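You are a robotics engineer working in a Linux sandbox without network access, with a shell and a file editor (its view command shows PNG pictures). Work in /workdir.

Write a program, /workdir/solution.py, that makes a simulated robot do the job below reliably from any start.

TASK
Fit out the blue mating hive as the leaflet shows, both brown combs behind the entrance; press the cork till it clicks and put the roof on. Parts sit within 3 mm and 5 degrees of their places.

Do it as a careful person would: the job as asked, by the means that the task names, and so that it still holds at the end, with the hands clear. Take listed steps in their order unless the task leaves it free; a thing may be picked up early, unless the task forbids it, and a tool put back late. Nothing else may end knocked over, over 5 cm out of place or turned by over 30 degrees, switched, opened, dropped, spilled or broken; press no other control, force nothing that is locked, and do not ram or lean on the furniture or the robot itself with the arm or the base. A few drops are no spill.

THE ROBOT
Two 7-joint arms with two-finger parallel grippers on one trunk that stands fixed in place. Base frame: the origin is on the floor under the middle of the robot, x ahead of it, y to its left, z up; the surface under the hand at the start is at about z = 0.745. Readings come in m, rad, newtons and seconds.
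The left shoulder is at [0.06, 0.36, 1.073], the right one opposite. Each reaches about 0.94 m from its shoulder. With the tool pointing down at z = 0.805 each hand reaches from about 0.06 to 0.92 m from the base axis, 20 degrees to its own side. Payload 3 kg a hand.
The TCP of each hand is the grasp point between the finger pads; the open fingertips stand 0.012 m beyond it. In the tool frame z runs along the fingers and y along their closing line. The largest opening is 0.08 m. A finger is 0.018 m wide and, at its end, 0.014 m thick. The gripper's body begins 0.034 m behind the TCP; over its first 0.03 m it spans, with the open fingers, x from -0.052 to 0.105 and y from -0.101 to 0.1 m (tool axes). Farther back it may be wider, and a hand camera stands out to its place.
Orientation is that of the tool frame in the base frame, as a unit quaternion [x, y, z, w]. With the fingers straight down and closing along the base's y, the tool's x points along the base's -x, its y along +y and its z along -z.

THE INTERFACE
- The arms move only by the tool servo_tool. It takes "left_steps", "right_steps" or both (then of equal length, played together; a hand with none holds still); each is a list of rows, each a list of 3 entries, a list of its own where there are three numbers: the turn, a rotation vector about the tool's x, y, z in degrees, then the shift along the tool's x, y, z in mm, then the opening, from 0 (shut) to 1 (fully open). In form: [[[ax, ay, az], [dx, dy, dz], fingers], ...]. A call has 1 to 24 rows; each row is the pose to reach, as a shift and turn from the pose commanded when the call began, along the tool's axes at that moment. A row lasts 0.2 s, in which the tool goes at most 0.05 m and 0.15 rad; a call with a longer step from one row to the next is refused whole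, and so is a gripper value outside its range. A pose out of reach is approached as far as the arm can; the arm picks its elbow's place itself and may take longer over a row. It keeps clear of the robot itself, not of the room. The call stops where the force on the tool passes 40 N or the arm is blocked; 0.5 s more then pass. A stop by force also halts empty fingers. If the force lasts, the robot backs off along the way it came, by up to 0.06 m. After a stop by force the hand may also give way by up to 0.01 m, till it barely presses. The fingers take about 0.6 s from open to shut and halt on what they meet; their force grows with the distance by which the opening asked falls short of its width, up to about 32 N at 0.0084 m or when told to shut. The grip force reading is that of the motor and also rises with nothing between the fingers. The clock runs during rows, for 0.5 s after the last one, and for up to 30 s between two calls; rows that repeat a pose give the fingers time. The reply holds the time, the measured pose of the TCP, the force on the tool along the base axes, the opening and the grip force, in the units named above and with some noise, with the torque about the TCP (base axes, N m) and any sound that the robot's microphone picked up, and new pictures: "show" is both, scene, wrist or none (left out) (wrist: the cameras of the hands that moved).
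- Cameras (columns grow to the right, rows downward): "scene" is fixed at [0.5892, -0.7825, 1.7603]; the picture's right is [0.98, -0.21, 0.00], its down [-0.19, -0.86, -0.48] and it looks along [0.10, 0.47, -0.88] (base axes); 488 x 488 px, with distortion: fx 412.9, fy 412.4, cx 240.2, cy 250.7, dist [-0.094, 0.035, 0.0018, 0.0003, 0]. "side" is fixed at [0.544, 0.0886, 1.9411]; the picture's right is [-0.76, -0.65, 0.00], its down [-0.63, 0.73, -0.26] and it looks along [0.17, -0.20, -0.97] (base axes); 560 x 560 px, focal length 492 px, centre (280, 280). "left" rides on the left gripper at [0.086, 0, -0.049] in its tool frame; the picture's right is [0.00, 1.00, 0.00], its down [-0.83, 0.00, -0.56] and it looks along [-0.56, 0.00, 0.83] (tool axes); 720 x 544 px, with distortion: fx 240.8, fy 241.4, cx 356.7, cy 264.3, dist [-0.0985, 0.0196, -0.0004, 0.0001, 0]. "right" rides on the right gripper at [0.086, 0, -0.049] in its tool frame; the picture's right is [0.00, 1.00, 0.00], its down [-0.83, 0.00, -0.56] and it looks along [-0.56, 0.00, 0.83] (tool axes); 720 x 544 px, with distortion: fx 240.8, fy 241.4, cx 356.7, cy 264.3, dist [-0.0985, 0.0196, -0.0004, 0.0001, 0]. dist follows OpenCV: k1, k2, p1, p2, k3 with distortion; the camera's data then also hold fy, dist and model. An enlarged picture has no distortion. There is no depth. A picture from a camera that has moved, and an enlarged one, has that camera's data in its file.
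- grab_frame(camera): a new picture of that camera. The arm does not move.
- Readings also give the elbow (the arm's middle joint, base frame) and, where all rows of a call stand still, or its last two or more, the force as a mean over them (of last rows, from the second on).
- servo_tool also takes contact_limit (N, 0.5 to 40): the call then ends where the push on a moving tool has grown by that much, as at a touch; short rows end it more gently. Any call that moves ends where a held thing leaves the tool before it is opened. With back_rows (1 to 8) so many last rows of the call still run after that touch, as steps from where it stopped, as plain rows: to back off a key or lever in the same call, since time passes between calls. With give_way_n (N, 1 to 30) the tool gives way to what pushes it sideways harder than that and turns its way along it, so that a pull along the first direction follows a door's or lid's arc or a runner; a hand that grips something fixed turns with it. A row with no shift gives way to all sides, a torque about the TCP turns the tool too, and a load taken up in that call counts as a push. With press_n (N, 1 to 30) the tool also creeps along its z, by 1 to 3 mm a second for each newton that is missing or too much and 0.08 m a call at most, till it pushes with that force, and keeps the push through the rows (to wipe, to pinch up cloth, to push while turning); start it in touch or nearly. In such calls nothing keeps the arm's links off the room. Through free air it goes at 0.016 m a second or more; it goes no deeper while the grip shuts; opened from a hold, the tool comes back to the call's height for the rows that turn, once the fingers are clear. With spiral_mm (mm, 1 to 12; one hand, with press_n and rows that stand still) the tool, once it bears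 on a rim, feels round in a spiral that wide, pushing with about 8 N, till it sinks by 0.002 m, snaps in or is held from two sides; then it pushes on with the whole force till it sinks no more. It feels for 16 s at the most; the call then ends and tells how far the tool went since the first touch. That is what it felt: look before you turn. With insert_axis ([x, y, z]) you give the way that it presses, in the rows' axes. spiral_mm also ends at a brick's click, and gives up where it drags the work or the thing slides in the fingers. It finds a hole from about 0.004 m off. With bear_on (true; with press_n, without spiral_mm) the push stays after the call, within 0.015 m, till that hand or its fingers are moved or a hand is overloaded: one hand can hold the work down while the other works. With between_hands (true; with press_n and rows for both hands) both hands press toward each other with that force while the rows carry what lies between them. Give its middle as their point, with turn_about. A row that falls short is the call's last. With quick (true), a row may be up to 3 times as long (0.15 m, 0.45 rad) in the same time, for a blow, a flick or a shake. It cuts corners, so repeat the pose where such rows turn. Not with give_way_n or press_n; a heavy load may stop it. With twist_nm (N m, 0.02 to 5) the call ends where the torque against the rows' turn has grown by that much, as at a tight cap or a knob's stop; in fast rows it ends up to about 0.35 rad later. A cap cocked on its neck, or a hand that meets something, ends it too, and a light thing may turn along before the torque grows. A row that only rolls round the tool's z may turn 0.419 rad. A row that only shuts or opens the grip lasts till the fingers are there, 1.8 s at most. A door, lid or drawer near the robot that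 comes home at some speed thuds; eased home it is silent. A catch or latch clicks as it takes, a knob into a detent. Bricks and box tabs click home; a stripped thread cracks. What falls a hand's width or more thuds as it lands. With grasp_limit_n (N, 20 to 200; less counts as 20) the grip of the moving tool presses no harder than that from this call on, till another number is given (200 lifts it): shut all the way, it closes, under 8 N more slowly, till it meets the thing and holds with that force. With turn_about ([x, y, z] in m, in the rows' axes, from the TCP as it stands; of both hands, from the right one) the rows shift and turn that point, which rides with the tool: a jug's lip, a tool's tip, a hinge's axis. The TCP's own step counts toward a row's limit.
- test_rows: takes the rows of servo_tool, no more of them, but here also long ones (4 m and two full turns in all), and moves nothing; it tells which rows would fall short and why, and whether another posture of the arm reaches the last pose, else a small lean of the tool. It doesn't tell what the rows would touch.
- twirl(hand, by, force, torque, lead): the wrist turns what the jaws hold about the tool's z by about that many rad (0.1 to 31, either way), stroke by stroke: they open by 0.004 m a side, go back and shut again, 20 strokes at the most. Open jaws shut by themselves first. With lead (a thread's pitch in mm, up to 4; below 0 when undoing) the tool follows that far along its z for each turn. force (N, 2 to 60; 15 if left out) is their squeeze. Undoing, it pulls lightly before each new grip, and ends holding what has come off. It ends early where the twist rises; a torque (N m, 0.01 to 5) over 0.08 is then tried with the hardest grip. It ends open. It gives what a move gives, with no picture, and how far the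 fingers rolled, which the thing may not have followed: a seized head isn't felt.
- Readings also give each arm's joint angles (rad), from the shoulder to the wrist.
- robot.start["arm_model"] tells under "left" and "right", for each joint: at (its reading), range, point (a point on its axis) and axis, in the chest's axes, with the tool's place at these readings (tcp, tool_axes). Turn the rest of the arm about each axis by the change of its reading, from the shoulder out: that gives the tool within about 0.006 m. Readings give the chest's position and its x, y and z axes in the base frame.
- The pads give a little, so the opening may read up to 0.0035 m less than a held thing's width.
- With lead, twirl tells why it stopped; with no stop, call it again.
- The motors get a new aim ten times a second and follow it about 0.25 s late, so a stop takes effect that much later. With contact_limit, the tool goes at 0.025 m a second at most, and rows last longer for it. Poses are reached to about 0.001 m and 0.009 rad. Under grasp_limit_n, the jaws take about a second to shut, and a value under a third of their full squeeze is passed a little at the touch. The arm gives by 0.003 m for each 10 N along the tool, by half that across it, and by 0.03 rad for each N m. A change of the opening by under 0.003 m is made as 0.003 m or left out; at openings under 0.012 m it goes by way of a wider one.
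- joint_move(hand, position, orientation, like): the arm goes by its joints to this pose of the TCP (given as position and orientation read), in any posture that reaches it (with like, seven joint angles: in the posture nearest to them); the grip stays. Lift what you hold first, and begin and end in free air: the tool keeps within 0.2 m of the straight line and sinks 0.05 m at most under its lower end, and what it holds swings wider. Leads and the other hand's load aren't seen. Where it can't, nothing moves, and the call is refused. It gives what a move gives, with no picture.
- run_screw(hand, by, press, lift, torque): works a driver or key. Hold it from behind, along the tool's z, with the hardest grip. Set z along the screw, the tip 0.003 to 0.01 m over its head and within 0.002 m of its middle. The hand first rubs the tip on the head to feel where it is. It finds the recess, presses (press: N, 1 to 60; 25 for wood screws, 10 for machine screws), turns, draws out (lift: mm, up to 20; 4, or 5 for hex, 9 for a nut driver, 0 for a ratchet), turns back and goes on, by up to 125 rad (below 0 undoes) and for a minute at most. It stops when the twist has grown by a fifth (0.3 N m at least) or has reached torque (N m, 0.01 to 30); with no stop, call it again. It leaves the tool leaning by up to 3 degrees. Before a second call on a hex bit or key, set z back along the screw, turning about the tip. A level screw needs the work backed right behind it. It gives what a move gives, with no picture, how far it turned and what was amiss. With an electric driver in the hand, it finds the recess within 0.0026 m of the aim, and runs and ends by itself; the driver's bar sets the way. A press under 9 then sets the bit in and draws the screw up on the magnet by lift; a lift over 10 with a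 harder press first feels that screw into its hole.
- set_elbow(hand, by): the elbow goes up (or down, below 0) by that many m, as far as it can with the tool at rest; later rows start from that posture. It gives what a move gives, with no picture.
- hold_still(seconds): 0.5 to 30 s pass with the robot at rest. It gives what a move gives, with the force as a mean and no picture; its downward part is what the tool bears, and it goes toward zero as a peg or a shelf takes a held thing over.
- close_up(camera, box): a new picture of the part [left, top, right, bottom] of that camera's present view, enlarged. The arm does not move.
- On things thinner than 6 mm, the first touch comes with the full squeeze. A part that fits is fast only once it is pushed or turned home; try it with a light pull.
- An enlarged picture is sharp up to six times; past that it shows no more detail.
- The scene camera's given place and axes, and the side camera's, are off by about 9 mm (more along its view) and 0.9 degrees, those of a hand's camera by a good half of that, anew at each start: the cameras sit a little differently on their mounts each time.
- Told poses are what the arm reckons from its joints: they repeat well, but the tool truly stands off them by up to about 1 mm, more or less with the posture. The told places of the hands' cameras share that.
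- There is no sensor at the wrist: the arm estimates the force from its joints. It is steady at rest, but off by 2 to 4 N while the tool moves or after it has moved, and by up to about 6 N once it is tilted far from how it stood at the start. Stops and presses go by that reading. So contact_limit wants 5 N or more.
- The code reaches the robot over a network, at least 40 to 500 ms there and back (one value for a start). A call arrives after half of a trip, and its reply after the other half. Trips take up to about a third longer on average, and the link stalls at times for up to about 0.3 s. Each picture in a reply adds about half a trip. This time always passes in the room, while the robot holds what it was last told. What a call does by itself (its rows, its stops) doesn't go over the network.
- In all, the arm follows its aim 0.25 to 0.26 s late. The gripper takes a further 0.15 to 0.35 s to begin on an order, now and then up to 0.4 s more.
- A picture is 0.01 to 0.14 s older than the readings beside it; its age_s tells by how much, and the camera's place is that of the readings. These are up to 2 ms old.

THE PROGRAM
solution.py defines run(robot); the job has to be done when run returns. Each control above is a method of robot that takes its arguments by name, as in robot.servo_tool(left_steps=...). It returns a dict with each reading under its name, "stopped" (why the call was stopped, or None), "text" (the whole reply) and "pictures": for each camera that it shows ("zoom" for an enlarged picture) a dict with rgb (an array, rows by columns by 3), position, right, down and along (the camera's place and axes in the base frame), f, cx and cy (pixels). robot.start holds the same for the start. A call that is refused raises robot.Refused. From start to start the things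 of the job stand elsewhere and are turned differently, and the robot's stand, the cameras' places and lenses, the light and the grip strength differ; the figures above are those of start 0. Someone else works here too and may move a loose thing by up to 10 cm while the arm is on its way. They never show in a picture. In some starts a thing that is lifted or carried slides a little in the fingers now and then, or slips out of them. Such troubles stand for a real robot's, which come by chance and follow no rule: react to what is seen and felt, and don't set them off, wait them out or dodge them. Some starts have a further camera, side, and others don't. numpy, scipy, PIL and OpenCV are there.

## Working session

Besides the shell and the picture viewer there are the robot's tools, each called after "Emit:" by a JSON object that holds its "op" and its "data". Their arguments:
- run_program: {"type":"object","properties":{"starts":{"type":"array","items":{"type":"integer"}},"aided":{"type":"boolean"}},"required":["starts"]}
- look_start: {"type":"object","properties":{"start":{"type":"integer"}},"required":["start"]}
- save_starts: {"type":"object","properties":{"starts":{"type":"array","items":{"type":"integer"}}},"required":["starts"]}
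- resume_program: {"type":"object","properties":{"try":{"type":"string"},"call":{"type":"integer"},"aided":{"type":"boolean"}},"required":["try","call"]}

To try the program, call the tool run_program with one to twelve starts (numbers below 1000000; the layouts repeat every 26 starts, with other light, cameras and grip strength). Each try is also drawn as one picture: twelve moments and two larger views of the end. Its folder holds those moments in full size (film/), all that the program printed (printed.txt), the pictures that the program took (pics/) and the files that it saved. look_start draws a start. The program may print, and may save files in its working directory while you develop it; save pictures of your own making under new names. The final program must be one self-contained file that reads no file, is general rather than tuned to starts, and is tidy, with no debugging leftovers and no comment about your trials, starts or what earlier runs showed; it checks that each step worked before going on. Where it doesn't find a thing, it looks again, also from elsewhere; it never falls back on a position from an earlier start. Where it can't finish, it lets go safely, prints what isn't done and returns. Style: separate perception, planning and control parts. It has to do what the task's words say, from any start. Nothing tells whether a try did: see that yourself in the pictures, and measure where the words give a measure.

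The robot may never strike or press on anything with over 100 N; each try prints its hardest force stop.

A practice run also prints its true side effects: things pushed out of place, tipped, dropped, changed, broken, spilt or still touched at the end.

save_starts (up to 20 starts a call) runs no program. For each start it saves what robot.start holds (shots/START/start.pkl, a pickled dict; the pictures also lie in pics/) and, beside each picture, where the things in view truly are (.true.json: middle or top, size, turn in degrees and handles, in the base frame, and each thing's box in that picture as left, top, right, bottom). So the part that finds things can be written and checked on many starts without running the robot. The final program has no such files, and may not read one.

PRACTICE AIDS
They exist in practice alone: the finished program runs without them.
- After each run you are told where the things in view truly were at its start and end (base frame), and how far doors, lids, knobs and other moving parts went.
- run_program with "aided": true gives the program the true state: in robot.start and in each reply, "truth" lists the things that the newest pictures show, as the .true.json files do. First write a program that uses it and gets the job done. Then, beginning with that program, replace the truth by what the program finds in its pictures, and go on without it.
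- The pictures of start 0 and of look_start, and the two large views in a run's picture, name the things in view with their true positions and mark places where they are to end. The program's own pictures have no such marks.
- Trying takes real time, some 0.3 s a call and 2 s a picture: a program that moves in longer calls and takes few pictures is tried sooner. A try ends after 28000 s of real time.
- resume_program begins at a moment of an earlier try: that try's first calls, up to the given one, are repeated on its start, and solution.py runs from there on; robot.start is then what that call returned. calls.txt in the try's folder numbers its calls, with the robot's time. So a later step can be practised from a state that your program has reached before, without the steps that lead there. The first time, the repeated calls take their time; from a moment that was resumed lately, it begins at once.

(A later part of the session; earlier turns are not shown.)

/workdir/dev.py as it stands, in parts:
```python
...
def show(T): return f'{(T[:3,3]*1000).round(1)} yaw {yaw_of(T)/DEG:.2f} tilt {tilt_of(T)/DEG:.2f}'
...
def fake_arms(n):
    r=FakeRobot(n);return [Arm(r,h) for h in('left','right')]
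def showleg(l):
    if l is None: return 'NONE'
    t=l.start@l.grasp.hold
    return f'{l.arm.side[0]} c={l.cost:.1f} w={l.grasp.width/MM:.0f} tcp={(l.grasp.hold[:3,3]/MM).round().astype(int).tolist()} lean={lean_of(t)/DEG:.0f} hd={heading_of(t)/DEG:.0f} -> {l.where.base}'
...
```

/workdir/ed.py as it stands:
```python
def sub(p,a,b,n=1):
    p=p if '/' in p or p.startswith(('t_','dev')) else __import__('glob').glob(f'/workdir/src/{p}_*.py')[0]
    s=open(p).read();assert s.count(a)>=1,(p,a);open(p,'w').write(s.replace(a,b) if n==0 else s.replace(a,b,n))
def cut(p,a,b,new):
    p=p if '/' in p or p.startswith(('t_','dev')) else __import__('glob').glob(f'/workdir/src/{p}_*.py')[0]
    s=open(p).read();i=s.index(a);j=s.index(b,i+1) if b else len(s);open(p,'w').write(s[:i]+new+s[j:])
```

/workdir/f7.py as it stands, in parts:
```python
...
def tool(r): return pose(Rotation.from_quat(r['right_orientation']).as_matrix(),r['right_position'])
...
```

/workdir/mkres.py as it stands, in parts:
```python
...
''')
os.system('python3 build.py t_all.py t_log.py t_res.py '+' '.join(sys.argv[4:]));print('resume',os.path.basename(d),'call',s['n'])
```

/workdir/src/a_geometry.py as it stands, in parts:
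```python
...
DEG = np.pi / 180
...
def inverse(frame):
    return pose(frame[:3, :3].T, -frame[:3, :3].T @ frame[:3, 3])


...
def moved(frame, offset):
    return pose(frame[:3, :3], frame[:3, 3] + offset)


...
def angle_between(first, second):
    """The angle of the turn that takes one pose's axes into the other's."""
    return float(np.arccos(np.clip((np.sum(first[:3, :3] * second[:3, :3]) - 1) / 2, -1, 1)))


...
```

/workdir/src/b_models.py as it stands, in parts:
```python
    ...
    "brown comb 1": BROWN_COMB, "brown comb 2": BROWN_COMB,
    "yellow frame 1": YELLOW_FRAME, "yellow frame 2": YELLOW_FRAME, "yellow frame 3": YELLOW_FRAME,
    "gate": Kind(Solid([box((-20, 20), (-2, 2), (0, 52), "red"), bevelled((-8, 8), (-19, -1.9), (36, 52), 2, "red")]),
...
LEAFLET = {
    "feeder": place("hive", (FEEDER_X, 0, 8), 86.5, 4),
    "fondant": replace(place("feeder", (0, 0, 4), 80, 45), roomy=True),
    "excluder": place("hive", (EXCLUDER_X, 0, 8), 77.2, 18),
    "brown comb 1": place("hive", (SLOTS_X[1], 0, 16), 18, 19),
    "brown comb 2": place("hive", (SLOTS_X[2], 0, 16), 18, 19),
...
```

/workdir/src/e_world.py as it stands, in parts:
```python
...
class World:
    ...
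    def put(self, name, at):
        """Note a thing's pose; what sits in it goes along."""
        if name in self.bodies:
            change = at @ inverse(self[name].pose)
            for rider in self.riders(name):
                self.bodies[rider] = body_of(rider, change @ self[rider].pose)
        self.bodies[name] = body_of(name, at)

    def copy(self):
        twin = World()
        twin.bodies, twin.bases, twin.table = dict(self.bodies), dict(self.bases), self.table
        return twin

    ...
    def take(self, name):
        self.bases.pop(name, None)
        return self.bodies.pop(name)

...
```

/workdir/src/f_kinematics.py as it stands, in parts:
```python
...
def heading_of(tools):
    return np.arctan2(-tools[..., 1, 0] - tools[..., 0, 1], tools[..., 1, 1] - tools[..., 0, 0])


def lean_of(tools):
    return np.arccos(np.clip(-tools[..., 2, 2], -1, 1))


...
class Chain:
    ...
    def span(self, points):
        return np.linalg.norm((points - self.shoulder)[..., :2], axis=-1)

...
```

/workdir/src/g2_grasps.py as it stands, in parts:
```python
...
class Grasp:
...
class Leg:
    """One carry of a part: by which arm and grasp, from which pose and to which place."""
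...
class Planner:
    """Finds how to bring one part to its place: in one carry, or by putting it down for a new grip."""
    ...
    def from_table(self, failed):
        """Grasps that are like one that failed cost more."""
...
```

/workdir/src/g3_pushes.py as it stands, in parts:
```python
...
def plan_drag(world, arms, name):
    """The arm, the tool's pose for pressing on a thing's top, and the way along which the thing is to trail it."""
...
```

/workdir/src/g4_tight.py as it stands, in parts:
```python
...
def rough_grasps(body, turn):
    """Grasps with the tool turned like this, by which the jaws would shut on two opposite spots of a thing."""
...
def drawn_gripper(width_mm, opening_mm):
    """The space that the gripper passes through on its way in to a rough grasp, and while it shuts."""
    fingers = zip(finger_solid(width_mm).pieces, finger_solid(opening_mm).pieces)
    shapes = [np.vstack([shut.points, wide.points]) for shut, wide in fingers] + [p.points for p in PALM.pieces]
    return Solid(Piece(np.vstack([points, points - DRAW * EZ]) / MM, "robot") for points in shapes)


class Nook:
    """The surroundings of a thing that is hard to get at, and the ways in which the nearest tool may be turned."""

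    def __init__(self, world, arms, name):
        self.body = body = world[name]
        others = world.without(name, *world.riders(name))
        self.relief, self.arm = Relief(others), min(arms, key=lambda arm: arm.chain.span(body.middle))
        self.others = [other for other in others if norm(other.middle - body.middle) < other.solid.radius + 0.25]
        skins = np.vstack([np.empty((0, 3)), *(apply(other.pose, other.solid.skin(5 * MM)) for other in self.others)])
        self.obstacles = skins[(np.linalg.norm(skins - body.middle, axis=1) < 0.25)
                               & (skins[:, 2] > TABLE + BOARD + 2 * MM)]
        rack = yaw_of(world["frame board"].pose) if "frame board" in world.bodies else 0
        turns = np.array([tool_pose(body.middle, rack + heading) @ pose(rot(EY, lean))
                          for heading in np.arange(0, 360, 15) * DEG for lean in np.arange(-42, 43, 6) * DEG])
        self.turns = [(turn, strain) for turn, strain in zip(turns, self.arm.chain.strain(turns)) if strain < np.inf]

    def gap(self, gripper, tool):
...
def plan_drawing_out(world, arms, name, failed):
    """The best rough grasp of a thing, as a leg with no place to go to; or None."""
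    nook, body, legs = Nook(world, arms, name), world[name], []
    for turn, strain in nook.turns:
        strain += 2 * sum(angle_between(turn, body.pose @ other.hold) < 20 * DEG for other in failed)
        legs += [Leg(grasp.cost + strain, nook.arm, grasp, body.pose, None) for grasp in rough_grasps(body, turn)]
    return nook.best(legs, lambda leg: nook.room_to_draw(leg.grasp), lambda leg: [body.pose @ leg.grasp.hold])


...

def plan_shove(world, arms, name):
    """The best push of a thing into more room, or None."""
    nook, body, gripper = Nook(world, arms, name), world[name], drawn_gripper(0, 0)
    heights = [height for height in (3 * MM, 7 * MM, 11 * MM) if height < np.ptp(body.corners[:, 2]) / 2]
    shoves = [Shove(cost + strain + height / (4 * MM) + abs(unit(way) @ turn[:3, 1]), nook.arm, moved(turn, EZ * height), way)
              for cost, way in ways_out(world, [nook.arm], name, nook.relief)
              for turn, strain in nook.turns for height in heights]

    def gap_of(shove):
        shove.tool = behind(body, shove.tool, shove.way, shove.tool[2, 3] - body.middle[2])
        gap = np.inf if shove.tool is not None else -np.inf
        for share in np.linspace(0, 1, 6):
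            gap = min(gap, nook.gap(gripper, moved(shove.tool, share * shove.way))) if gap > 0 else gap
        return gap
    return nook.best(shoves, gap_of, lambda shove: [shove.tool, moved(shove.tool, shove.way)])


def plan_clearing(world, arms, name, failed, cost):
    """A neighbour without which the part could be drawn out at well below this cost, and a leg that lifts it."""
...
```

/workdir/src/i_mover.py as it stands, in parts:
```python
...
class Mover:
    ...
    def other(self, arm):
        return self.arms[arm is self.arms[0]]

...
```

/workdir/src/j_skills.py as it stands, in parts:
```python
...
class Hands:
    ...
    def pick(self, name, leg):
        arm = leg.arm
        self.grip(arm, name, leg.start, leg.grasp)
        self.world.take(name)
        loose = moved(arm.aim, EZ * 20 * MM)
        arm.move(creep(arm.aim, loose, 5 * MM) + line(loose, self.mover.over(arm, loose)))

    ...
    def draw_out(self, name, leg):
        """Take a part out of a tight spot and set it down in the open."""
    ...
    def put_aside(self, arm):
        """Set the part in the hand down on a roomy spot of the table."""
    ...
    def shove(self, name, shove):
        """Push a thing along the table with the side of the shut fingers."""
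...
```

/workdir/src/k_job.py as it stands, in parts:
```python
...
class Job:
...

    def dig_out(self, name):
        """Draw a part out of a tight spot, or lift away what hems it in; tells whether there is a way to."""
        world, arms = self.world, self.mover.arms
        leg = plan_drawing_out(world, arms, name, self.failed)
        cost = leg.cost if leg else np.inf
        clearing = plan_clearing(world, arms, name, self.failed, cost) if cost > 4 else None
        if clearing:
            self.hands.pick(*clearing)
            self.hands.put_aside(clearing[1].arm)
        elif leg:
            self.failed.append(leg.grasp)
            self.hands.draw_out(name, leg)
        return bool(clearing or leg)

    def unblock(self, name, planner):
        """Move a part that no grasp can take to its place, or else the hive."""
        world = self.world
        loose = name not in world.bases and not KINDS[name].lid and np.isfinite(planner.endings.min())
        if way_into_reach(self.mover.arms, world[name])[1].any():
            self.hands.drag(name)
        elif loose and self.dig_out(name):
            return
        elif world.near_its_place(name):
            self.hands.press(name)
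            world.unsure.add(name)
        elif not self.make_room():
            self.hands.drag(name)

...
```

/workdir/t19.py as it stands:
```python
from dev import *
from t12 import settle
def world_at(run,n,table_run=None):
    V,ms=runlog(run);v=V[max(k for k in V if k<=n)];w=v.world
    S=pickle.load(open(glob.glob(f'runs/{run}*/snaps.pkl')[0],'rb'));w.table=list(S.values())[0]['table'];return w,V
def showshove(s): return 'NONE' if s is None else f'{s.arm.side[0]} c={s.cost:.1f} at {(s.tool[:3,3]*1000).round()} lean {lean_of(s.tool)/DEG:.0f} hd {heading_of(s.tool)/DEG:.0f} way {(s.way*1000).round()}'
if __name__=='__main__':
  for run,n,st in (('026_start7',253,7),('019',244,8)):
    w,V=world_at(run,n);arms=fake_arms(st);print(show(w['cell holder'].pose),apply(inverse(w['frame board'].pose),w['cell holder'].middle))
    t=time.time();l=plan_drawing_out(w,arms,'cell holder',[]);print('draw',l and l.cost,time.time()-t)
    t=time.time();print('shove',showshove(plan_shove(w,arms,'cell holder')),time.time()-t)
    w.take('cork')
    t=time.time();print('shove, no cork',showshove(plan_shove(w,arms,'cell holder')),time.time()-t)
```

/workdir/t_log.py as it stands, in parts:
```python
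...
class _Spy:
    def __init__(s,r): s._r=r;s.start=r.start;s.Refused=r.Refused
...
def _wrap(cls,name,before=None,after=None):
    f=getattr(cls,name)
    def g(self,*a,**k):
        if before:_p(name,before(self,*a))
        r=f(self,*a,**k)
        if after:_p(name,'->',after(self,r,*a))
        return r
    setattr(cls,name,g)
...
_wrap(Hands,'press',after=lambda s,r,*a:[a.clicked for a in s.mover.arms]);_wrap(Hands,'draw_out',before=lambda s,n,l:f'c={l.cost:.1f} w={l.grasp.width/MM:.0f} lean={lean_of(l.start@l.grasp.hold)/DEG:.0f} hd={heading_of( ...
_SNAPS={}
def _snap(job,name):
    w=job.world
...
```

```bash
cd /workdir && cat ed.py && python3 - <<'E'
from ed import *
cut('k','    def dig_out(self, name):','    def unblock(','''    def dig_out(self, name):
        """Draw or push a part out of a tight spot, or lift away what hems it in; tells whether there is a way to."""
        world, arms = self.world, self.mover.arms
        leg = plan_drawing_out(world, arms, name, self.failed)
        cost = leg.cost if leg else np.inf
        if cost > 4 and (clearing := plan_clearing(world, arms, name, self.failed, cost)):
            self.hands.pick(*clearing)
            self.hands.put_aside(clearing[1].arm)
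        elif cost > 4 and (shove := plan_shove(world, arms, name, self.failed)):
            self.failed.append(Grasp(inverse(world[name].pose) @ shove.tool, 0, 0))
            self.hands.shove(name, shove)
        elif leg:
            self.failed.append(leg.grasp)
            self.hands.draw_out(name, leg)
        else:
            return False
        return True

''')
sub('g4','''    def __init__(self, world, arms, name):
        self.body = body = world[name]''','''    def __init__(self, world, arms, name, failed):
        self.body = body = world[name]''')
sub('g4','''        self.turns = [(turn, strain) for turn, strain in zip(turns, self.arm.chain.strain(turns)) if strain < np.inf]
''','''        self.turns = [(turn, strain + 2 * sum(angle_between(turn, body.pose @ old.hold) < 20 * DEG for old in failed))
                      for turn, strain in zip(turns, self.arm.chain.strain(turns)) if strain < np.inf]
''')
sub('g4','''    nook, body, legs = Nook(world, arms, name), world[name], []
    for turn, strain in nook.turns:
        strain += 2 * sum(angle_between(turn, body.pose @ other.hold) < 20 * DEG for other in failed)
        legs += [Leg(grasp.cost + strain, nook.arm, grasp, body.pose, None) for grasp in rough_grasps(body, turn)]
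''','''    nook, body = Nook(world, arms, name, failed), world[name]
    legs = [Leg(grasp.cost + strain, nook.arm, grasp, body.pose, None)
            for turn, strain in nook.turns for grasp in rough_grasps(body, turn)]
''')
sub('g4','def plan_shove(world, arms, name):','def plan_shove(world, arms, name, failed):')
sub('g4','Nook(world, arms, name), world[name], drawn_gripper(0, 0)','Nook(world, arms, name, failed), world[name], drawn_gripper(0, 0)')
sub('t_log.py','_SNAPS={}\n',"_wrap(Hands,'shove',before=lambda s,n,v:f'{v.arm.side[0]} c={v.cost:.1f} at {(v.tool[:3,3]*1000).round()} lean {lean_of(v.tool)/DEG:.0f} hd {heading_of(v.tool)/DEG:.0f} way {(v.way*1000).round()}')\n_SNAPS={}\n")
E
python3 --version; sed -i "s/plan_shove(w,arms,'cell holder')/plan_shove(w,arms,'cell holder',[])/g" t19.py; cat dev.py; cat build.py; grep -n "2500" t_log.py
```

```text
def sub(p,a,b,n=1):
    p=p if '/' in p or p.startswith(('t_','dev')) else __import__('glob').glob(f'/workdir/src/{p}_*.py')[0]
    s=open(p).read();assert s.count(a)>=1,(p,a);open(p,'w').write(s.replace(a,b) if n==0 else s.replace(a,b,n))
def cut(p,a,b,new):
    p=p if '/' in p or p.startswith(('t_','dev')) else __import__('glob').glob(f'/workdir/src/{p}_*.py')[0]
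    s=open(p).read();i=s.index(a);j=s.index(b,i+1) if b else len(s);open(p,'w').write(s[:i]+new+s[j:])
Python 3.13.15
"""development helpers: load the source parts, draw overlays, fit shape parameters"""
import glob,json,os,pickle,sys,time
from PIL import Image, ImageDraw
from tools_mont import mont
for _f in sorted(glob.glob('/workdir/src/*.py')): exec(compile(open(_f).read(),_f,'exec'))
from base import load
np.set_printoptions(suppress=True,linewidth=170,precision=3)
TOLD=pose(np.array([[0,1,0],[-0.8275,0,-0.5614],[-0.5614,0,0.8275]]).T,(0.08635,0,-0.0484))
def picview(path,mount,opening=0.08):
    v=View(load(path),mount)
    v.tool=v.told@inverse(TOLD)
    if opening is not None: v.robot_parts=[Body('gripper',gripper_solid(opening),v.tool)]
    return v
def draw(view,bodies,others=(),scale=1,edges=True,crop=False):
    im=cv2.resize(view.rgb,None,fx=scale,fy=scale,interpolation=cv2.INTER_CUBIC).copy();allp=[]
    for b in bodies:
        s=outline(b,view,[o for o in list(bodies)+list(others) if o is not b and o.name!=b.name],1500)
        if not len(s.local): continue
        px=view.project(apply(b.pose,s.local));allp.append(px)
        off,w=find_edges(view,px,s,3)
        for p,o,ww in zip(px,off,w):
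            c=(0,255,0) if abs(o)<1.3 and ww>0.3 else (255,0,255)
            cv2.circle(im,tuple(int(round(a*16)) for a in (p*scale-0.5)),12,c,-1,cv2.LINE_AA,4)
    if crop and allp:
        a=np.vstack(allp)*scale;lo=np.maximum(a.min(0)-20,0).astype(int);hi=(a.max(0)+20).astype(int);im=im[lo[1]:hi[1],lo[0]:hi[0]]
    return im
def show(T): return f'{(T[:3,3]*1000).round(1)} yaw {yaw_of(T)/DEG:.2f} tilt {tilt_of(T)/DEG:.2f}'
def showm(m): return f'{(m.error[:3]*1000).round(2)} {(m.error[3:]/DEG).round(3)}'
NAMES={'hive':'mating hive body','frame board':'frame board','roof board':'hive roof board','feeder':'hive feeder','fondant':'bee fondant','excluder':'queen excluder','gate':'entrance gate','inner cover':'inner cover','cell holder':'queen cell holder','cork':'feed hole cork','roof':'hive roof','brown':'brown comb frame','yellow':'yellow foundation frame'}
from tools_truth import truth
EXTRA={(1,'roof board'):(.773,.157,-73),(1,'frame board'):(.73,-.545,-90),(2,'roof board'):(.805,.155,-82),(4,'roof board'):(.772,.133,-85),(8,'roof board'):(.85,.27,-90),(8,'frame board'):(.78,-.445,-90),(9,'roof board'):(.791,.234,-87),(9,'frame board'):(.735,-.433,-87),(10,'frame board'):(.78,-.445,-90),(3,'frame board'):(.735,-.499,-91),(4,'frame board'):(.73,-.545,-90)}
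def true_of(s,name):
    r=[t for t in truth(s) if t['name']==NAMES[name if name in NAMES else name.split()[0]]]
    if not r: x,y,a=EXTRA[s,name];r=[dict(centre=[x,y,.79 if name=='frame board' else .751],yaw=a,tilt=0)]
    return r
def miss(s,name,T):
    m=apply(T,KINDS[name].solid.centre);t=min(true_of(s,name),key=lambda t:norm(m-t['centre']))
    per=360/KINDS[name].spins;dy=(np.arctan2(T[1,0],T[0,0])/DEG-t['yaw']+per/2)%per-per/2
    return (m-t['centre'])*1000,dy,tilt_of(T)/DEG-t['tilt']
def sm(s,name,T):
    d,y,t=miss(s,name,T);return f'({d[0]:.1f},{d[1]:.1f},{d[2]:.1f}|{y:.0f},{t:.0f})'
def survey_log(s):
    log=pickle.load(open(glob.glob(f'runs/00[89]_start{s}/log.pkl')[0],'rb'));ms={h:Mount((4*MM,4*MM,8*MM),.6*DEG) for h in('left','right')};V=[]
    for l in log:
        v=View(l,ms[l['side']]);v.robot_parts=[Body('gripper',gripper_solid(.08),v.told@inverse(CAMERA_ON_TOOL))];V.append(v)
    return V,ms
SS=(0,1,2,3,4,5,7,8,9,10)
def calibrated(s,cache={}):
    V,ms=survey_log(s);f=f'v/cal{s}.pkl'
    if not os.path.exists(f):
        t=true_of(s,'hive')[0];res={}
        for side,idx in(('right',(2,3,4)),('left',(7,8,9))):
            e=Estimate(body_of('hive',upright(*t['centre'][:2],TABLE,t['yaw']*DEG)@at_mm(0,12.5,0)),doubt(15,.05,.02,5))
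            for _ in range(3): fit([e],[V[i] for i in idx],(),(12,8,5,3,2,1.2,.7,.6),[ms[side]],200)
            res[side]=ms[side].error
        pickle.dump((res,e.body.pose),open(f,'wb'))
    res,T=pickle.load(open(f,'rb'))
    for k in ms: ms[k].error=res[k]
    return V,ms,body_of('hive',T)
def upright_truth(s,name):
    return [upright(*t['centre'],t['yaw']*DEG)@shift(*-KINDS[name].solid.centre) for t in true_of(s,name) if t['tilt']<5]
def known(s):
    return {n:body_of(n,T) for n,T in pickle.load(open(f'v/w{s}.pkl','rb')).items()}

def at_mm(x,y,z): return shift(x*MM,y*MM,z*MM)
class FakeRobot:
    def __init__(s,n): s.start=pickle.load(open(f'shots/{n}/start.pkl','rb'))
def fake_arms(n):
    r=FakeRobot(n);return [Arm(r,h) for h in('left','right')]
def showleg(l):
    if l is None: return 'NONE'
    t=l.start@l.grasp.hold
    return f'{l.arm.side[0]} c={l.cost:.1f} w={l.grasp.width/MM:.0f} tcp={(l.grasp.hold[:3,3]/MM).round().astype(int).tolist()} lean={lean_of(t)/DEG:.0f} hd={heading_of(t)/DEG:.0f} -> {l.where.base}'
def why(arm,name,at,relief,drop):
    G=grasps_of(KINDS[name]);tw=twins_of(name,at);T=(tw[:,None]@np.array([g.hold for g in G])).reshape(-1,4,4);G=G*len(tw)
    idx=np.flatnonzero(lean_of(T)<MOST_LEAN);rows=[]
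    if not len(idx):print('no lean');return
    hi=T[idx].copy();hi[:,2,3]=CARRY_LEVEL;ok=arm.chain.reaches(T[idx]);okh=arm.chain.reaches(hi)
    for i,a,b in zip(idx,ok,okh):
        g=G[i];f=relief.rise(T[i:i+1],finger_solid(round(g.opening/MM)).skin(3*MM),1)[0]+.5*MM;p=relief.rise(T[i:i+1],PALM.skin(11*MM),5)[0]+1.5*MM
        rows.append((max(f,p)+(not a)*.05+(not b)*.02,f'w{g.width/MM:.0f} tcp={(g.hold[:3,3]/MM).round().astype(int).tolist()} lean {lean_of(T[i])/DEG:.0f} hd {heading_of(T[i])/DEG:.0f} finger {f/MM:.1f} palm {p/MM:.1f} ik {a} {b}'))
    print(name,arm.side,len(idx),'span %.3f'%arm.chain.span(at[:3,3]));[print('    ',r[1]) for r in sorted(rows)[:3]]
def runlog(run):
    L=pickle.load(open(glob.glob(f'runs/{run}*/log.pkl')[0],'rb'));out={}
    for l in L:
        l['rgb']=cv2.imdecode(l['rgb'],cv2.IMREAD_UNCHANGED);out[l['n']]=l
    last={l['side']:l['mount'] for l in L};ms={}
    for h in last: ms[h]=Mount((4*MM,4*MM,8*MM),.6*DEG);ms[h].error=last[h].copy()
    V={}
    for n,l in out.items():
        v=View(l,ms[l['side']]);v.tool=v.told@inverse(CAMERA_ON_TOOL);v.robot_parts=[Body('gripper',gripper_solid(l['width']),v.tool)];v.number=n
        v.world=World();v.world.bodies={k:body_of(k,T) for k,T in l['world'].items()};v.world.bases=dict(l['bases'])
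        v.load=l['held'] and body_of(l['held'][0],v.tool@l['held'][1]);v.side=l['side'];v.arm_tool=v.tool
        if l.get('other'):
            t,wd,h=l['other'];v.robot_parts.append(Body('gripper',gripper_solid(wd),t))
            if h: v.load=body_of(h[0],t@h[1]);v.arm_tool=t
        if v.load: v.robot_parts.append(v.load)
        v.truth=l.get('truth');V[n]=v
    return V,ms
def fit_shape(build,params,items,mounts=(),free=None,reaches=(2,1.5,1,0.7,0.5,0.5),sd=2):
    """items: list of (Estimate, views, others); all share the solid build(**params)"""
    free=free or list(params);p0=dict(params);params=dict(params)
    for reach_mm in reaches:
        solid=build(**params);D=[]
        for k in free:
            q=dict(params);q[k]+=0.01;D.append((build(**q).points-solid.points)/0.01)
        D=np.array(D);n=len(free);size=n+6*len(items)+6*len(mounts);M=[];E=solid.points[solid.edge_ends];ab=E[:,1]-E[:,0]
        for i,(e,views,others) in enumerate(items):
            e.body.solid=solid
            for v in views:
                s=outline(e.body,v,others,600)
                if not len(s.local):continue
                reach=max(2.5,reach_mm*MM/v.pixel_size(e.body.middle));px=v.project(apply(e.body.pose,s.local))
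                off,w=find_edges(v,px,s,reach)
                t=np.clip(((s.local[:,None]-E[:,0])*ab).sum(2)/(ab**2).sum(1),0,1);k=np.linalg.norm(E[:,0]+t[...,None]*ab-s.local[:,None],axis=2).argmin(1)
                sh=t[np.arange(len(k)),k];en=solid.edge_ends[k]
                dl=D[:,en[:,0]]*(1-sh)[None,:,None]+D[:,en[:,1]]*sh[None,:,None]
                M.append((i,v,s,px+off[:,None]*s.normal,w,reach,dl))
        for it in range(5):
            N=np.zeros((size,size));g=np.zeros(size)
            for i,v,s,t,w,reach,dl in M:
                b=items[i][0].body;r,jb,jm=edge_equations(v,items[i][0],s,t);J=np.zeros((len(r),size))
                J[:,:n]=np.einsum('pnk,nk->np',dl,jb[:,:3]@b.pose[:3,:3]);J[:,n+6*i:n+6*i+6]=jb
                if v.mount in mounts: a=n+6*len(items)+6*list(mounts).index(v.mount);J[:,a:a+6]=jm
                sc=max(0.4*reach,1);W=w*s.worth/(1+(r/sc)**2)**2/(2*sc)**2;N+=J.T@(J*W[:,None]);g+=J.T@(r*W)
            N[:n,:n]+=np.eye(n)/sd**2;g[:n]+=np.array([params[k]-p0[k] for k in free])/sd**2
            for i,(e,_,_) in enumerate(items):
                bl=slice(n+6*i,n+6*i+6);ax=np.kron(np.eye(2),e.axes);S=ax@np.diag(e.doubt**-2.)@ax.T
                off=np.r_[e.body.middle-apply(e.expected,e.body.solid.centre),rotvec(e.body.pose[:3,:3]@e.expected[:3,:3].T)]
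                N[bl,bl]+=S;g[bl]+=S@off
            for i,m in enumerate(mounts):
                bl=slice(n+6*len(items)+6*i,n+6*len(items)+6*i+6);N[bl,bl]+=np.diag(m.doubt**-2.);g[bl]+=m.error/m.doubt**2
            st=-np.linalg.solve(N,g)
            for k,d in zip(free,st):params[k]+=d
            for m in M: m[2].local=m[2].local+np.einsum('pnk,p->nk',m[6],st[:n])
            for (e,_,_),c in zip(items,st[n:].reshape(-1,6)):
                mid=e.body.middle;e.body.pose=pose(rot(c[3:]),mid+c[:3])@shift(*-mid)@e.body.pose
            for m,c in zip(mounts,st[n+6*len(items):].reshape(-1,6)):m.error=m.error+c
    sds=np.sqrt(np.diag(np.linalg.inv(N)))
    print(', '.join(f'{k}={params[k]:.2f}({s:.2f})' for k,s in zip(free,sds)))
    for e,_,_ in items: e.body.solid=build(**params)
    return params
def level(T,z): return upright(T[0,3],T[1,3],z,yaw_of(T))
"""python3 build.py [tail.py ...]: joins src/*.py (and development tails) into solution.py"""
import glob,sys
parts=[open(f).read().strip('\n') for f in sorted(glob.glob('/workdir/src/*.py'))+sys.argv[1:]]
text='\n\n\n'.join(parts)+'\n';compile(text,'solution.py','exec')
open('/workdir/solution.py','w').write(text);print(text.count('\n'),'lines')
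121:        print('\n'*2500); pickle.dump(_LOG,open('log.pkl','wb'));pickle.dump(_J,open('joints.pkl','wb'));_p('end')
```

```bash
cd /workdir && cat src/d_finding.py src/e_world.py
```

```text
# ======================================================================================
# Perception, part 2: guessing where a thing is, and picking the guess that fits
# ======================================================================================

WORK_AREA = np.array([[0.42, -0.9], [1.1, 0.55]])
DIRECTIONS = 12


def set_down(solid, at, level):
    return moved(at, EZ * (level - apply(at, solid.points)[:, 2].min()))


@functools.lru_cache(maxsize=None)
def level_edges(solid, up):
    """For a solid lying with this direction up: its pose, points on the rims of its top faces, their directions."""
    lying = set_down(solid, pose(align(up, EZ)), 0)
    normals = solid.edge_normals @ lying[:3, :3].T
    rims = (normals[..., 2].max(1) > 0.999) & (normals[..., 2].min(1) < 0.99)
    ends, outward = apply(lying, solid.points[solid.edge_ends[rims]]), unit(normals[rims].sum(1) * (1, 1, 0))
    lengths = np.linalg.norm(ends[:, 1] - ends[:, 0], axis=1)
    along = (np.arange(140) + 0.5) / 140 * lengths.sum()
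    edge = np.searchsorted(np.cumsum(lengths), along)
    share = (np.cumsum(lengths)[edge] - along) / lengths[edge]
    points, outward = ends[edge, 0] + share[:, None] * (ends[edge, 1] - ends[edge, 0]), outward[edge]
    beside = points + 0.3 * MM * np.array([EZ - outward, outward + 0.03 * EZ])
    bare = (solid.gaps(apply(inverse(lying), beside), MM) > 0).all(0)
    return lying, points[bare], np.arctan2(outward[bare, 0], -outward[bare, 1])


def edge_evidence(view, hidden, level, corner, shape, step):
    """A plan of the edges in a view, one layer for each direction, as if they all lay at this level."""
    pixels, tangents, plainness = view.edges
    points = view.on_level(pixels, level)
    way = view.on_level(pixels + tangents, level) - points
    layers = np.arctan2(way[:, 1], way[:, 0]) / np.pi * DIRECTIONS
    cells = np.rint((points[:, :2] - corner) / step).astype(int)
    inside = np.all((cells >= 0) & (cells < shape), axis=1) & ~hidden[tuple(pixels.astype(int).T[::-1])]
    evidence = np.zeros((DIRECTIONS, *shape), np.float32)
    for rounded in (np.floor, np.ceil):
        index = (rounded(layers[inside]).astype(int) % DIRECTIONS, *cells[inside].T)
        np.maximum.at(evidence, index, plainness[inside])
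    wide = np.array([cv2.blur(cv2.dilate(layer, np.ones((3, 3))), (3, 3)) for layer in evidence])
    return wide - 0.8 * np.array([cv2.blur(layer, (11, 11)) for layer in wide])


def scan(kind, up, view, others, base, count):
    """Poses on a level base at which the rims of the thing's top faces lie on edges of the picture."""
    lying, points, angles = level_edges(kind.solid, tuple(up))
    radius = np.linalg.norm(points[:, :2], axis=1).max()
    step = float(np.clip(radius / 22, 1.5 * MM, 4 * MM))
    seen = view.on_level(np.array(list(itertools.product(*zip((0, 0), view.size)))), base)[:, :2]
    low, high = np.clip(seen.min(0), *WORK_AREA), np.clip(seen.max(0), *WORK_AREA)
    rim, shape = int(radius / step) + 2, ((high - low) / step).astype(int) + 1
    levels = np.round(points[:, 2] / step) * step
    hidden = view.covered(others, lambda _, corners: corners[:, 2].max() > base + levels.max())
    evidence = {level: edge_evidence(view, hidden, base + level, low - rim * step, shape + 2 * rim, step)
                for level in set(levels)}
    spins = kind.spins if abs(up[2]) > 0.9 else 1
    yaws = np.arange(0, 2 * np.pi / spins, 1.5 * step / radius) if spins < ROUND else [0.0]
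    scores = np.zeros((len(yaws), *shape), np.float32)
    for score, yaw in zip(scores, yaws):
        cells = np.rint(points @ rot(EZ, yaw).T / step).astype(int) + rim
        layers = np.rint((angles + yaw) / np.pi * DIRECTIONS).astype(int) % DIRECTIONS
        for (x, y, _), layer, level in zip(cells, layers, levels):
            score += evidence[level][layer, x:x + shape[0], y:y + shape[1]]
    peaks = np.argwhere(scores == ndimage.maximum_filter(scores, 7, mode=("wrap", "nearest", "nearest")))
    peaks = peaks[np.argsort(-scores[tuple(peaks.T)])[:count]]
    return [upright(*(low + step * np.array([x, y])), base, yaws[k]) @ lying for k, x, y in peaks]


@dataclass
class Blob:
    """A patch of a thing's colour in a view."""
    view: View
    rim: np.ndarray

    def spot(self, height=TABLE + 30 * MM):
        return self.view.on_level((self.rim.min(0) + self.rim.max(0)) / 2, height)

    def tangent_planes(self):
        """Planes through the camera that touch the patch all round: outward normals and offsets."""
        angles = np.arange(16) * np.pi / 8
        ways = np.column_stack([np.cos(angles), np.sin(angles)])
        extents = ((self.rim - self.view.centre) @ ways.T).max(0) + 0.5
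        normals = unit(np.column_stack([ways, -extents / self.view.focal])) @ self.view.camera[:3, :3].T
        return normals, normals @ self.view.camera[:3, 3]


@functools.lru_cache(maxsize=None)
def coloured_points(kind):
    return np.vstack([piece.points for piece in kind.solid.pieces if piece.material == kind.colour])


def blobs(kind, view, others, strictness):
    """The patches of the thing's colour that are about its size and aren't known things."""
    explained = view.covered(others, lambda piece, _: piece.material == kind.colour)
    mask = ((likeness(kind.colour, view.smooth) > strictness) & ~explained).astype(np.uint8)
    for operation, size in ((cv2.MORPH_CLOSE, 3), (cv2.MORPH_OPEN, 5)):
        mask = cv2.morphologyEx(mask, operation, np.ones((size, size)))
    across = 2 * np.linalg.norm(coloured_points(kind) - coloured_points(kind).mean(0), axis=1).max()
    found = []
    for contour in cv2.findContours(mask, cv2.RETR_EXTERNAL, cv2.CHAIN_APPROX_SIMPLE)[0]:
        blob = Blob(view, contour[:, 0] + 0.5)
        spot = blob.spot()
        size = np.sqrt(cv2.contourArea(contour)) * view.pixel_size(spot) / across
        if 0.2 < size < 1.4 and np.all((spot[:2] > WORK_AREA[0]) & (spot[:2] < WORK_AREA[1])):
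            found.append((abs(np.log(size / 0.6)), blob))
    return [blob for _, blob in sorted(found, key=lambda pair: pair[0])]


@functools.lru_cache(maxsize=None)
def orientations(spins):
    """Rotations about 20 degrees apart that cover all the ways in which a thing can lie."""
    ups = [rot(EZ, azimuth) @ rot(EY, polar) @ EZ for polar in np.arange(9) * np.pi / 8
           for azimuth in np.arange(0, 2 * np.pi / spins - 1e-6, np.pi / 2 / max(round(4 * np.sin(polar)), 1e-6))]
    return np.array([rot(EZ, yaw) @ align(up, EZ) for up in ups for yaw in np.arange(18) * np.pi / 9])


def poses_from_blobs(kind, patches, count):
    """Poses at which the thing's coloured part fills the same patch in all these views."""
    normals, offsets = (np.concatenate(part) for part in zip(*(patch.tangent_planes() for patch in patches)))
    turns = orientations(kind.spins)
    room = offsets - (coloured_points(kind) @ turns.transpose(0, 2, 1) @ normals.T).max(1)
    lowest = (turns[:, 2] @ kind.solid.points.T).min(1)
    normals, room = np.vstack([normals, EZ]), np.column_stack([room, TABLE + BOARD / 2 - lowest])
    weights, scale = np.ones_like(room), 0.04 * kind.solid.radius + 0.5 * MM
    for _ in range(4):
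        weights[:, -1] = 0.1
        weighted = normals.T * weights[:, None]
        places = np.linalg.solve(weighted @ normals, weighted @ room[..., None])[..., 0]
        beyond = (places @ normals.T - room) / scale
        weights = 1 / (1 + np.where(beyond > 0, beyond, beyond / 2) ** 2)
    costs = np.log1p(beyond ** 2).sum(1) + np.maximum(TABLE - places[:, 2] - lowest, 0) / (2 * MM)
    return [pose(turns[k], places[k]) for k in np.argsort(costs)[:count]]


def colour_guesses(kind, views, others):
    """A list of guesses for each patch of the thing's colour."""
    for strictness in (0.85, 0.5) if kind.colour else ():
        found = [blobs(kind, view, others, strictness) for view in views]
        for blob in interleaved(found)[:3]:
            def gap(other):
                return min(norm(blob.spot(z) - other.spot(z)) for z in TABLE + np.arange(0, 0.13, 0.01))
            nearest = [min(in_view, key=gap) for in_view in found if in_view]
            yield poses_from_blobs(kind, [other for other in nearest if gap(other) < kind.solid.radius], 10)


def edge_guesses(kind, views, others):
    """A list of guesses for each view and each way in which the thing may lie flat."""
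    base, count = (TABLE, 10) if kind.on_table else (TABLE + BOARD, 5 if kind.lid else 3)
    for view, up in itertools.product(views, kind.flats):
        turns = (0, np.pi) if kind.spins == 1 else (0,)
        yield [found @ pose(rot(up, turn)) for found in scan(kind, up, view, others, base, count) for turn in turns]


def interleaved(lists):
    return [item for rank in itertools.zip_longest(*lists) for item in rank if item is not None]


def offset_of(name, at, goal):
    """How far a thing stands off a pose: the way of its middle, and the angle."""
    kind = KINDS[name]
    way = norm(apply(at, kind.solid.centre) - apply(goal, kind.solid.centre))
    if kind.spins == ROUND:
        return way, tilt_of(inverse(at) @ goal)
    return way, min(angle_between(at, twin) for twin in twins_of(name, goal))


def alike(name, first, second, way=5 * MM, angle=12 * DEG):
    return all(np.less(offset_of(name, first, second), (way, angle)))


def least_gap(points, bodies):
    """How near these points come to the table or the bodies; below zero where they sink in."""
    gaps = [body.solid.gaps(apply(inverse(body.pose), points), 30 * MM).min() for body in bodies]
    return min([points[..., 2].min() - TABLE, *gaps])


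def clearance(body, others):
    return least_gap(apply(body.pose, body.solid.skin(body.solid.radius / 8)),
                     [other for other in others if other.name != body.name])


def best_fit(name, guesses, views, others, leeway, resting=False):
    """Of these guesses, the one that fits the views best (and, if so asked, rests on something), or None."""
    def merit(estimate):
        gap = clearance(estimate.body, others) if resting else 0
        unrest = max(max(-gap, gap - BOARD * KINDS[name].lid) - 2.5 * MM, 0)
        return estimate.found_worth * estimate.support ** 3 * np.exp(-unrest / (4 * MM))

    taken = [other.pose for other in others if other.solid is KINDS[name].solid and other.name != name]
    estimates = [Estimate(body_of(name, guess), leeway) for guess in guesses]
    widest = float(np.clip(KINDS[name].solid.radius / MM / 8, 4, 12))
    for most, reaches, count in ((30, (widest, 0.6 * widest, 2), 80), (6, (0.6 * widest, 3, 1.5, 0.8), 150),
                                 (2, (3, 1.5, 0.8, 0.6), 300)):
        chosen = []
        for estimate in estimates:
            if len(chosen) < most and not any(alike(name, estimate.body.pose, e.body.pose) for e in chosen):
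                chosen.append(estimate)
        for estimate in chosen:
            fit([estimate], views, others, reaches, count=count)
        free = [e for e in chosen if not any(alike(name, e.body.pose, other, 12 * MM, 0.5) for other in taken)]
        estimates = sorted(free, key=merit, reverse=True)
    return estimates[0] if estimates else None


def tumbled(name, at):
    """The poses that a squat thing could be mistaken for: turned over about its middle."""
    solid = KINDS[name].solid
    size = solid.high - solid.low
    if KINDS[name].spins == ROUND:
        ups = [EZ, -EZ, *(rot(EZ, yaw) @ EX for yaw in np.arange(12) * np.pi / 6)]
        turns = [at[:3, :3].T @ align(EZ, up) for up in ups]
    else:
        turns = Rotation.create_group("O").as_matrix()
        turns = turns[np.abs(np.abs(turns) @ size - size).max(1) < 13 * MM]
    return [at @ pose(turn, solid.centre) @ shift(*-solid.centre) for turn in turns]


def recognise(name, views, others, hints=()):
    """The best fit of a thing anywhere in these views, or None."""
    kind = KINDS[name]
    leeway = doubt(20, 0.2, 0.1, 10) if kind.on_table else doubt(20, 10, 15, 15)
    guesses = interleaved([hints, *edge_guesses(kind, views, others), *colour_guesses(kind, views, others)])
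    best = best_fit(name, guesses, views, others, leeway, resting=not kind.on_table)
    if best and not (kind.on_table or kind.lid):
        best = best_fit(name, [best.body.pose, *tumbled(name, best.body.pose)], views, others, leeway, resting=True)
    return best
# ======================================================================================
# Perception, part 3: keeping track of the things
# ======================================================================================

CLEAR_LEVEL = TABLE + 0.135     # nothing loose on the table comes near this height
FAIR_SUPPORT, GOOD_SUPPORT = 0.38, 0.62
LEAST_WORTH = 40                # with fewer pixels of edge in view, a thing counts as hidden


class World:
    """What is known to stand on the table."""

    def __init__(self):
        self.bodies = {}
        self.bases = {}         # for each part that sits in another: that one
        self.unsure = set()     # things that may no longer be where they were seen
        self.table = None       # the sides of an area that is surely table top

    def __getitem__(self, name):
        return self.bodies[name]

    def riders(self, name):
        return [part for rider, base in self.bases.items() if base == name for part in (rider, *self.riders(rider))]

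    def root(self, name):
        return self.root(self.bases[name]) if name in self.bases else name

    def without(self, *names):
        return [body for name, body in self.bodies.items() if name not in names]

    def put(self, name, at):
        """Note a thing's pose; what sits in it goes along."""
        if name in self.bodies:
            change = at @ inverse(self[name].pose)
            for rider in self.riders(name):
                self.bodies[rider] = body_of(rider, change @ self[rider].pose)
        self.bodies[name] = body_of(name, at)

    def copy(self):
        twin = World()
        twin.bodies, twin.bases, twin.table = dict(self.bodies), dict(self.bases), self.table
        return twin

    def mark_table(self):
        """Take the area between the large things, as they stand now, for table top."""
        points = [body.corners if KINDS[name].on_table else body.middle
                  for name, body in self.bodies.items() if KINDS[name].on_table or KINDS[name].lid]
        self.table = ConvexHull(np.vstack(points)[:, :2]).equations

    def overhang(self, points):
        """How far each point lies outside the known table top."""
        return (points[..., :2] @ self.table[:, :2].T + self.table[:, 2]).max(-1)

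    def table_spots(self):
        grid = np.array(list(itertools.product(*map(np.arange, *WORK_AREA, [15 * MM] * 2), [TABLE])))
        return grid[self.overhang(grid) < -10 * MM]

    def take(self, name):
        self.bases.pop(name, None)
        return self.bodies.pop(name)

    def goal(self, where):
        return self[where.base].pose @ where.seat if where.base else where.seat

    def stands(self, name):
        return STANDS.get(KINDS[name], []) if "frame board" in self.bodies else []

    def near_its_place(self, name):
        where = LEAFLET.get(name)
        if not where or not {name, where.base} <= self.bodies.keys():
            return False
        return norm((self[name].middle - self[name].at(self.goal(where)).middle)[:2]) < 30 * MM

    @property
    def ceiling(self):
        """The height above which the way is free."""
        return max([CLEAR_LEVEL, *(body.corners[:, 2].max() + 15 * MM for body in self.bodies.values())])


def leeway_of(name):
    """How far a thing may stand off the pose noted for it, in a close look."""
    return doubt(4, 1, 0.3, 3) if KINDS[name].on_table else doubt(4, 2, 3, 4)


def locate(world, name, views):
    """Look for a thing in its place and its stands, then anywhere in the views; notes it and gives its support."""
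    if world.near_its_place(name) and sits(world, name, LEAFLET[name], views, FAIR_SUPPORT):
        return GOOD_SUPPORT
    others, stands = world.without(name, *world.riders(name)), [world.goal(stand) for stand in world.stands(name)]
    best = best_fit(name, stands, views, others, doubt(3, 1.5, 3, 3))
    if not best or best.support < GOOD_SUPPORT:
        found = recognise(name, views, others, [world[name].pose] if name in world.bodies else [])
        if not best or best.support < FAIR_SUPPORT or (found and found.support > best.support + 0.1 and not alike(
                name, found.body.pose, best.body.pose, 10 * MM, 30 * DEG)):
            best = found
    if not best or best.support < KINDS[name].least_support:
        return 0.0
    world.put(name, best.body.pose)
    world.bases.pop(name, None)
    if any(alike(name, best.body.pose, stand, 8 * MM) for stand in stands):
        world.bases[name] = "frame board"
    if name in LEAFLET and LEAFLET[name].base in world.bodies and is_down(world[name], world.goal(LEAFLET[name])):
        world.bases[name] = LEAFLET[name].base
    return best.support


def follow(world, name, views):
    """Whether a thing may still stand where it was noted; if it shows there, its pose is made more exact."""
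    at = world[name].pose
    expected = upright(*at[:2, 3], TABLE, yaw_of(at)) if KINDS[name].on_table else at
    near = Estimate(body_of(name, expected), leeway_of(name))
    fit([near], views, world.without(name), (6, 4, 2, 1, 0.6, 0.5))
    if near.expected_worth < LEAST_WORTH:
        return True
    if near.support < GOOD_SUPPORT and world.root(name) in (name, "frame board"):
        far = recognise(name, views, world.without(name, *world.riders(name)))
        if far and far.support > max(near.support + 0.1, KINDS[name].least_support) and not alike(
                name, far.body.pose, near.body.pose, 8 * MM):
            world.put(name, far.body.pose)
            return False
    if near.support >= FAIR_SUPPORT:
        world.put(name, near.body.pose)
    return near.support >= FAIR_SUPPORT


def follow_base(world, name, views):
    """Like follow, for a thing that others go into and that may itself sit, with some play, in the hive."""
    root = world.root(name)
    if not follow(world, root, views):
        return False
    if name != root:
        estimate = Estimate(world[name], doubt(1, 0.05, 0.05, 0.7))
        fit([estimate], views, world.without(name), (2.5, 1.5, 1, 0.6, 0.5))
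        if estimate.support >= FAIR_SUPPORT:
            world.put(name, estimate.body.pose)
    return True


def support_in(view, body):
    estimate = Estimate(body, doubt(0.1, 0.1, 0.1, 0.1))
    fit([estimate], [view], (), (0.6,))
    return estimate.support


def fit_mount(mount, hive, near_views, far_views):
    """Set a camera's mount from its views of the hive; gives the hive as they show it, or None if they don't."""
    results = []
    for turn in (0, np.pi) if len(near_views) > 1 else ():
        mount.error = np.zeros(6)
        estimate = Estimate(hive.at(hive.pose @ pose(rot(EZ, turn))), doubt(15, 0.05, 0.02, 5))
        for _ in range(3):
            fit([estimate], near_views, (), (12, 8, 5, 3, 2, 1.2, 0.7, 0.6), [mount], 200)
        results.append((min(support_in(view, estimate.body) for view in near_views), estimate.body, mount.error))
    support, hive, error = max(results, key=lambda result: result[0], default=(0, None, None))
    if support < 0.5:
        mount.error = np.zeros(6)
        return None
    mount.error, estimate = error, Estimate(hive, doubt(15, 0.05, 0.02, 5))
    for _ in range(2):
        fit([estimate], near_views + far_views, (), (5, 3, 2, 1.2, 0.7, 0.6), [mount], 300)
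    if min(support_in(view, estimate.body) for view in near_views) > 0.9 * support:
        return estimate.body
    mount.error = error
    return hive


def pin(view, body, others):
    """Move a view's camera a little, so that it agrees with a body's noted pose; tells whether it then does."""
    view.told, view.mount = view.camera, Mount([1.5 * MM] * 3, 0.25 * DEG)
    estimate = Estimate(body, doubt(0.02, 0.02, 0.01, 0.01))
    fit([estimate], [view], others, (5, 3, 2, 1, 0.7, 0.6), [view.mount])
    return estimate.support >= FAIR_SUPPORT


def fit_load(load, tool, views, others):
    """The pose of the part in the fingers, where it may have slid or swung about their closing line."""
    leeway = np.array([2 * MM, 0.5 * MM, 2.5 * MM, 1 * DEG, 4 * DEG, 1 * DEG])
    in_hand, estimates = inverse(tool) @ load.pose, []
    for swing, slide in itertools.product((0, -8, 8, -18, 18, -30, 30), (0, 7)):
        guess = moved(tool @ pose(rot(EY, swing * DEG)) @ in_hand, -EZ * slide * MM)
        estimates.append(Estimate(load.at(guess), leeway, tool[:3, :3], inverse(in_hand)[:3, 3]))
        fit(estimates[-1:], views, others, (5, 3, 2, 1, 0.6, 0.4))
        if estimates[0].support > GOOD_SUPPORT:
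            break
    best = max(estimates, key=lambda estimate: estimate.found_worth * estimate.support)
    return best if best.support > estimates[0].support + 0.1 else estimates[0]


def colour_share(body, views, others):
    """How much of a body's upturned, coloured surface has that colour in the views."""
    colour, values = KINDS[body.name].colour, []
    for view in views if colour else ():
        pixels = view.project(apply(body.pose, body.solid.skin(3 * MM)))
        _, normal, material, owner = view.hits(pixels, body, others)
        shown = view.inside(pixels) & (owner == 0) & (normal[:, 2] > 0.7) & (material == colour)
        values += list(likeness(colour, view.sample(view.smooth, pixels))[shown])
    return sum(values) / (len(values) + 5)


def is_down(body, seat):
    """Whether a part has gone all the way down into a seat, whose walls then hold it in place."""
    level = abs((body.middle - body.at(seat).middle)[2]) < 2.2 * MM
    plumb = abs(body.pose[:3, 2] @ seat[:3, 2]) > np.cos(4 * DEG)
    return level and plumb and alike(body.name, body.pose, seat, 8 * MM, 9 * DEG)


def fit_seated(world, name, where, views):
    """The pose of a part that was let go at a place: in its seat, unless it is plainly higher up or aslant."""
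    seat, middle, others = world.goal(where), KINDS[name].solid.centre, world.without(name)
    offsets = itertools.product((-3, 0, 3), repeat=2) if where.roomy else [(0, 0)]
    fits = [Estimate(body_of(name, seat @ shift(x * MM, y * MM)), doubt(2, 0.1, 0.1, 2)) for x, y in offsets]
    for estimate in fits:
        fit([estimate], views, others, (3, 2, 1, 0.6, 0.5))
    seated = max(fits, key=lambda estimate: estimate.found_worth)
    guesses = [moved(seat, EZ * height) for height in (0, 6 * MM, 13 * MM, where.entry)]
    guesses += [moved(seat, EZ * 6 * MM) @ pose(rot(axis, angle * DEG), middle) @ shift(*-middle)
                for axis in (EX, EY) for angle in (-14, 14)]
    caught = best_fit(name, guesses, views, others, doubt(4, 4, 6, 6))
    return caught if caught and caught.support > max(seated.support + 0.1, FAIR_SUPPORT) else seated


def sits(world, name, where, views, least_support):
    """Whether a part that was let go at a place has gone down into it; notes its pose if it shows there."""
    follow_base(world, where.base, views)
    estimate = fit_seated(world, name, where, views)
    if estimate.support <= least_support and colour_share(estimate.body, views, world.without()) <= 0.5:
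        return False
    world.put(name, estimate.body.pose)
    world.bases.pop(name, None)
    if is_down(estimate.body, world.goal(where)):
        world.bases[name] = where.base
    return name in world.bases
```

```bash
cd /workdir && sed -i "s/print('\\\\n'\*2500)/print(' '*3000)/" t_log.py && grep -n "3000" t_log.py; cat > t20.py <<'E'
from t19 import *
w,V=world_at('019',244);arms=fake_arms(8)
t=time.time();c=plan_clearing(w,arms,'cell holder',[],np.inf);print('clearing',c and c[0],time.time()-t)
w.take('cork');l=plan_drawing_out(w,arms,'cell holder',[]);print(l and l.cost)
E
cat > t21.py <<'E'
from t19 import *
w,V=world_at('026_start0',220);arms=fake_arms(0);n='yellow frame 2'
print(show(w[n].pose),w[n].middle,[(a.side,a.chain.span(w[n].middle)) for a in arms])
t=time.time();p=Planner(w,arms,n,LEAFLET[n]);print(showleg(p.from_table([])),time.time()-t)
a,tool,way=plan_drag(w,arms,n);print(a.side,tool[:3,3],lean_of(tool)/DEG,way)
for k in (1,1.5,2):
    w2=w.copy();w2.put(n,moved(w[n].pose,way*k));t=time.time();p=Planner(w2,arms,n,LEAFLET[n]);print(k,showleg(p.from_table([])),time.time()-t)
E
(python3 t20.py > /tmp/o20 2>&1 &) ; python3 t21.py; sleep 5; cat /tmp/o20; python3 mkres.py 026_start7 'cell holder' 'cell holder'
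```

```text
121:        print(' '*3000); pickle.dump(_LOG,open('log.pkl','wb'));pickle.dump(_J,open('joints.pkl','wb'));_p('end')
[ 934.4 -154.7  750.8] yaw 120.42 tilt 87.21 [ 0.954 -0.188  0.753] [('left', np.float64(1.048367755216279)), ('right', np.float64(0.9102490739083042))]
NONE 0.35808610916137695
right [ 0.93  -0.183  0.77 ] 47.99999999999999 [-0.133 -0.026  0.   ]
1 NONE 0.0783534049987793
1.5 NONE 0.07367801666259766
2 NONE 0.07507109642028809
2888 lines
resume 026_start7 call 247
```

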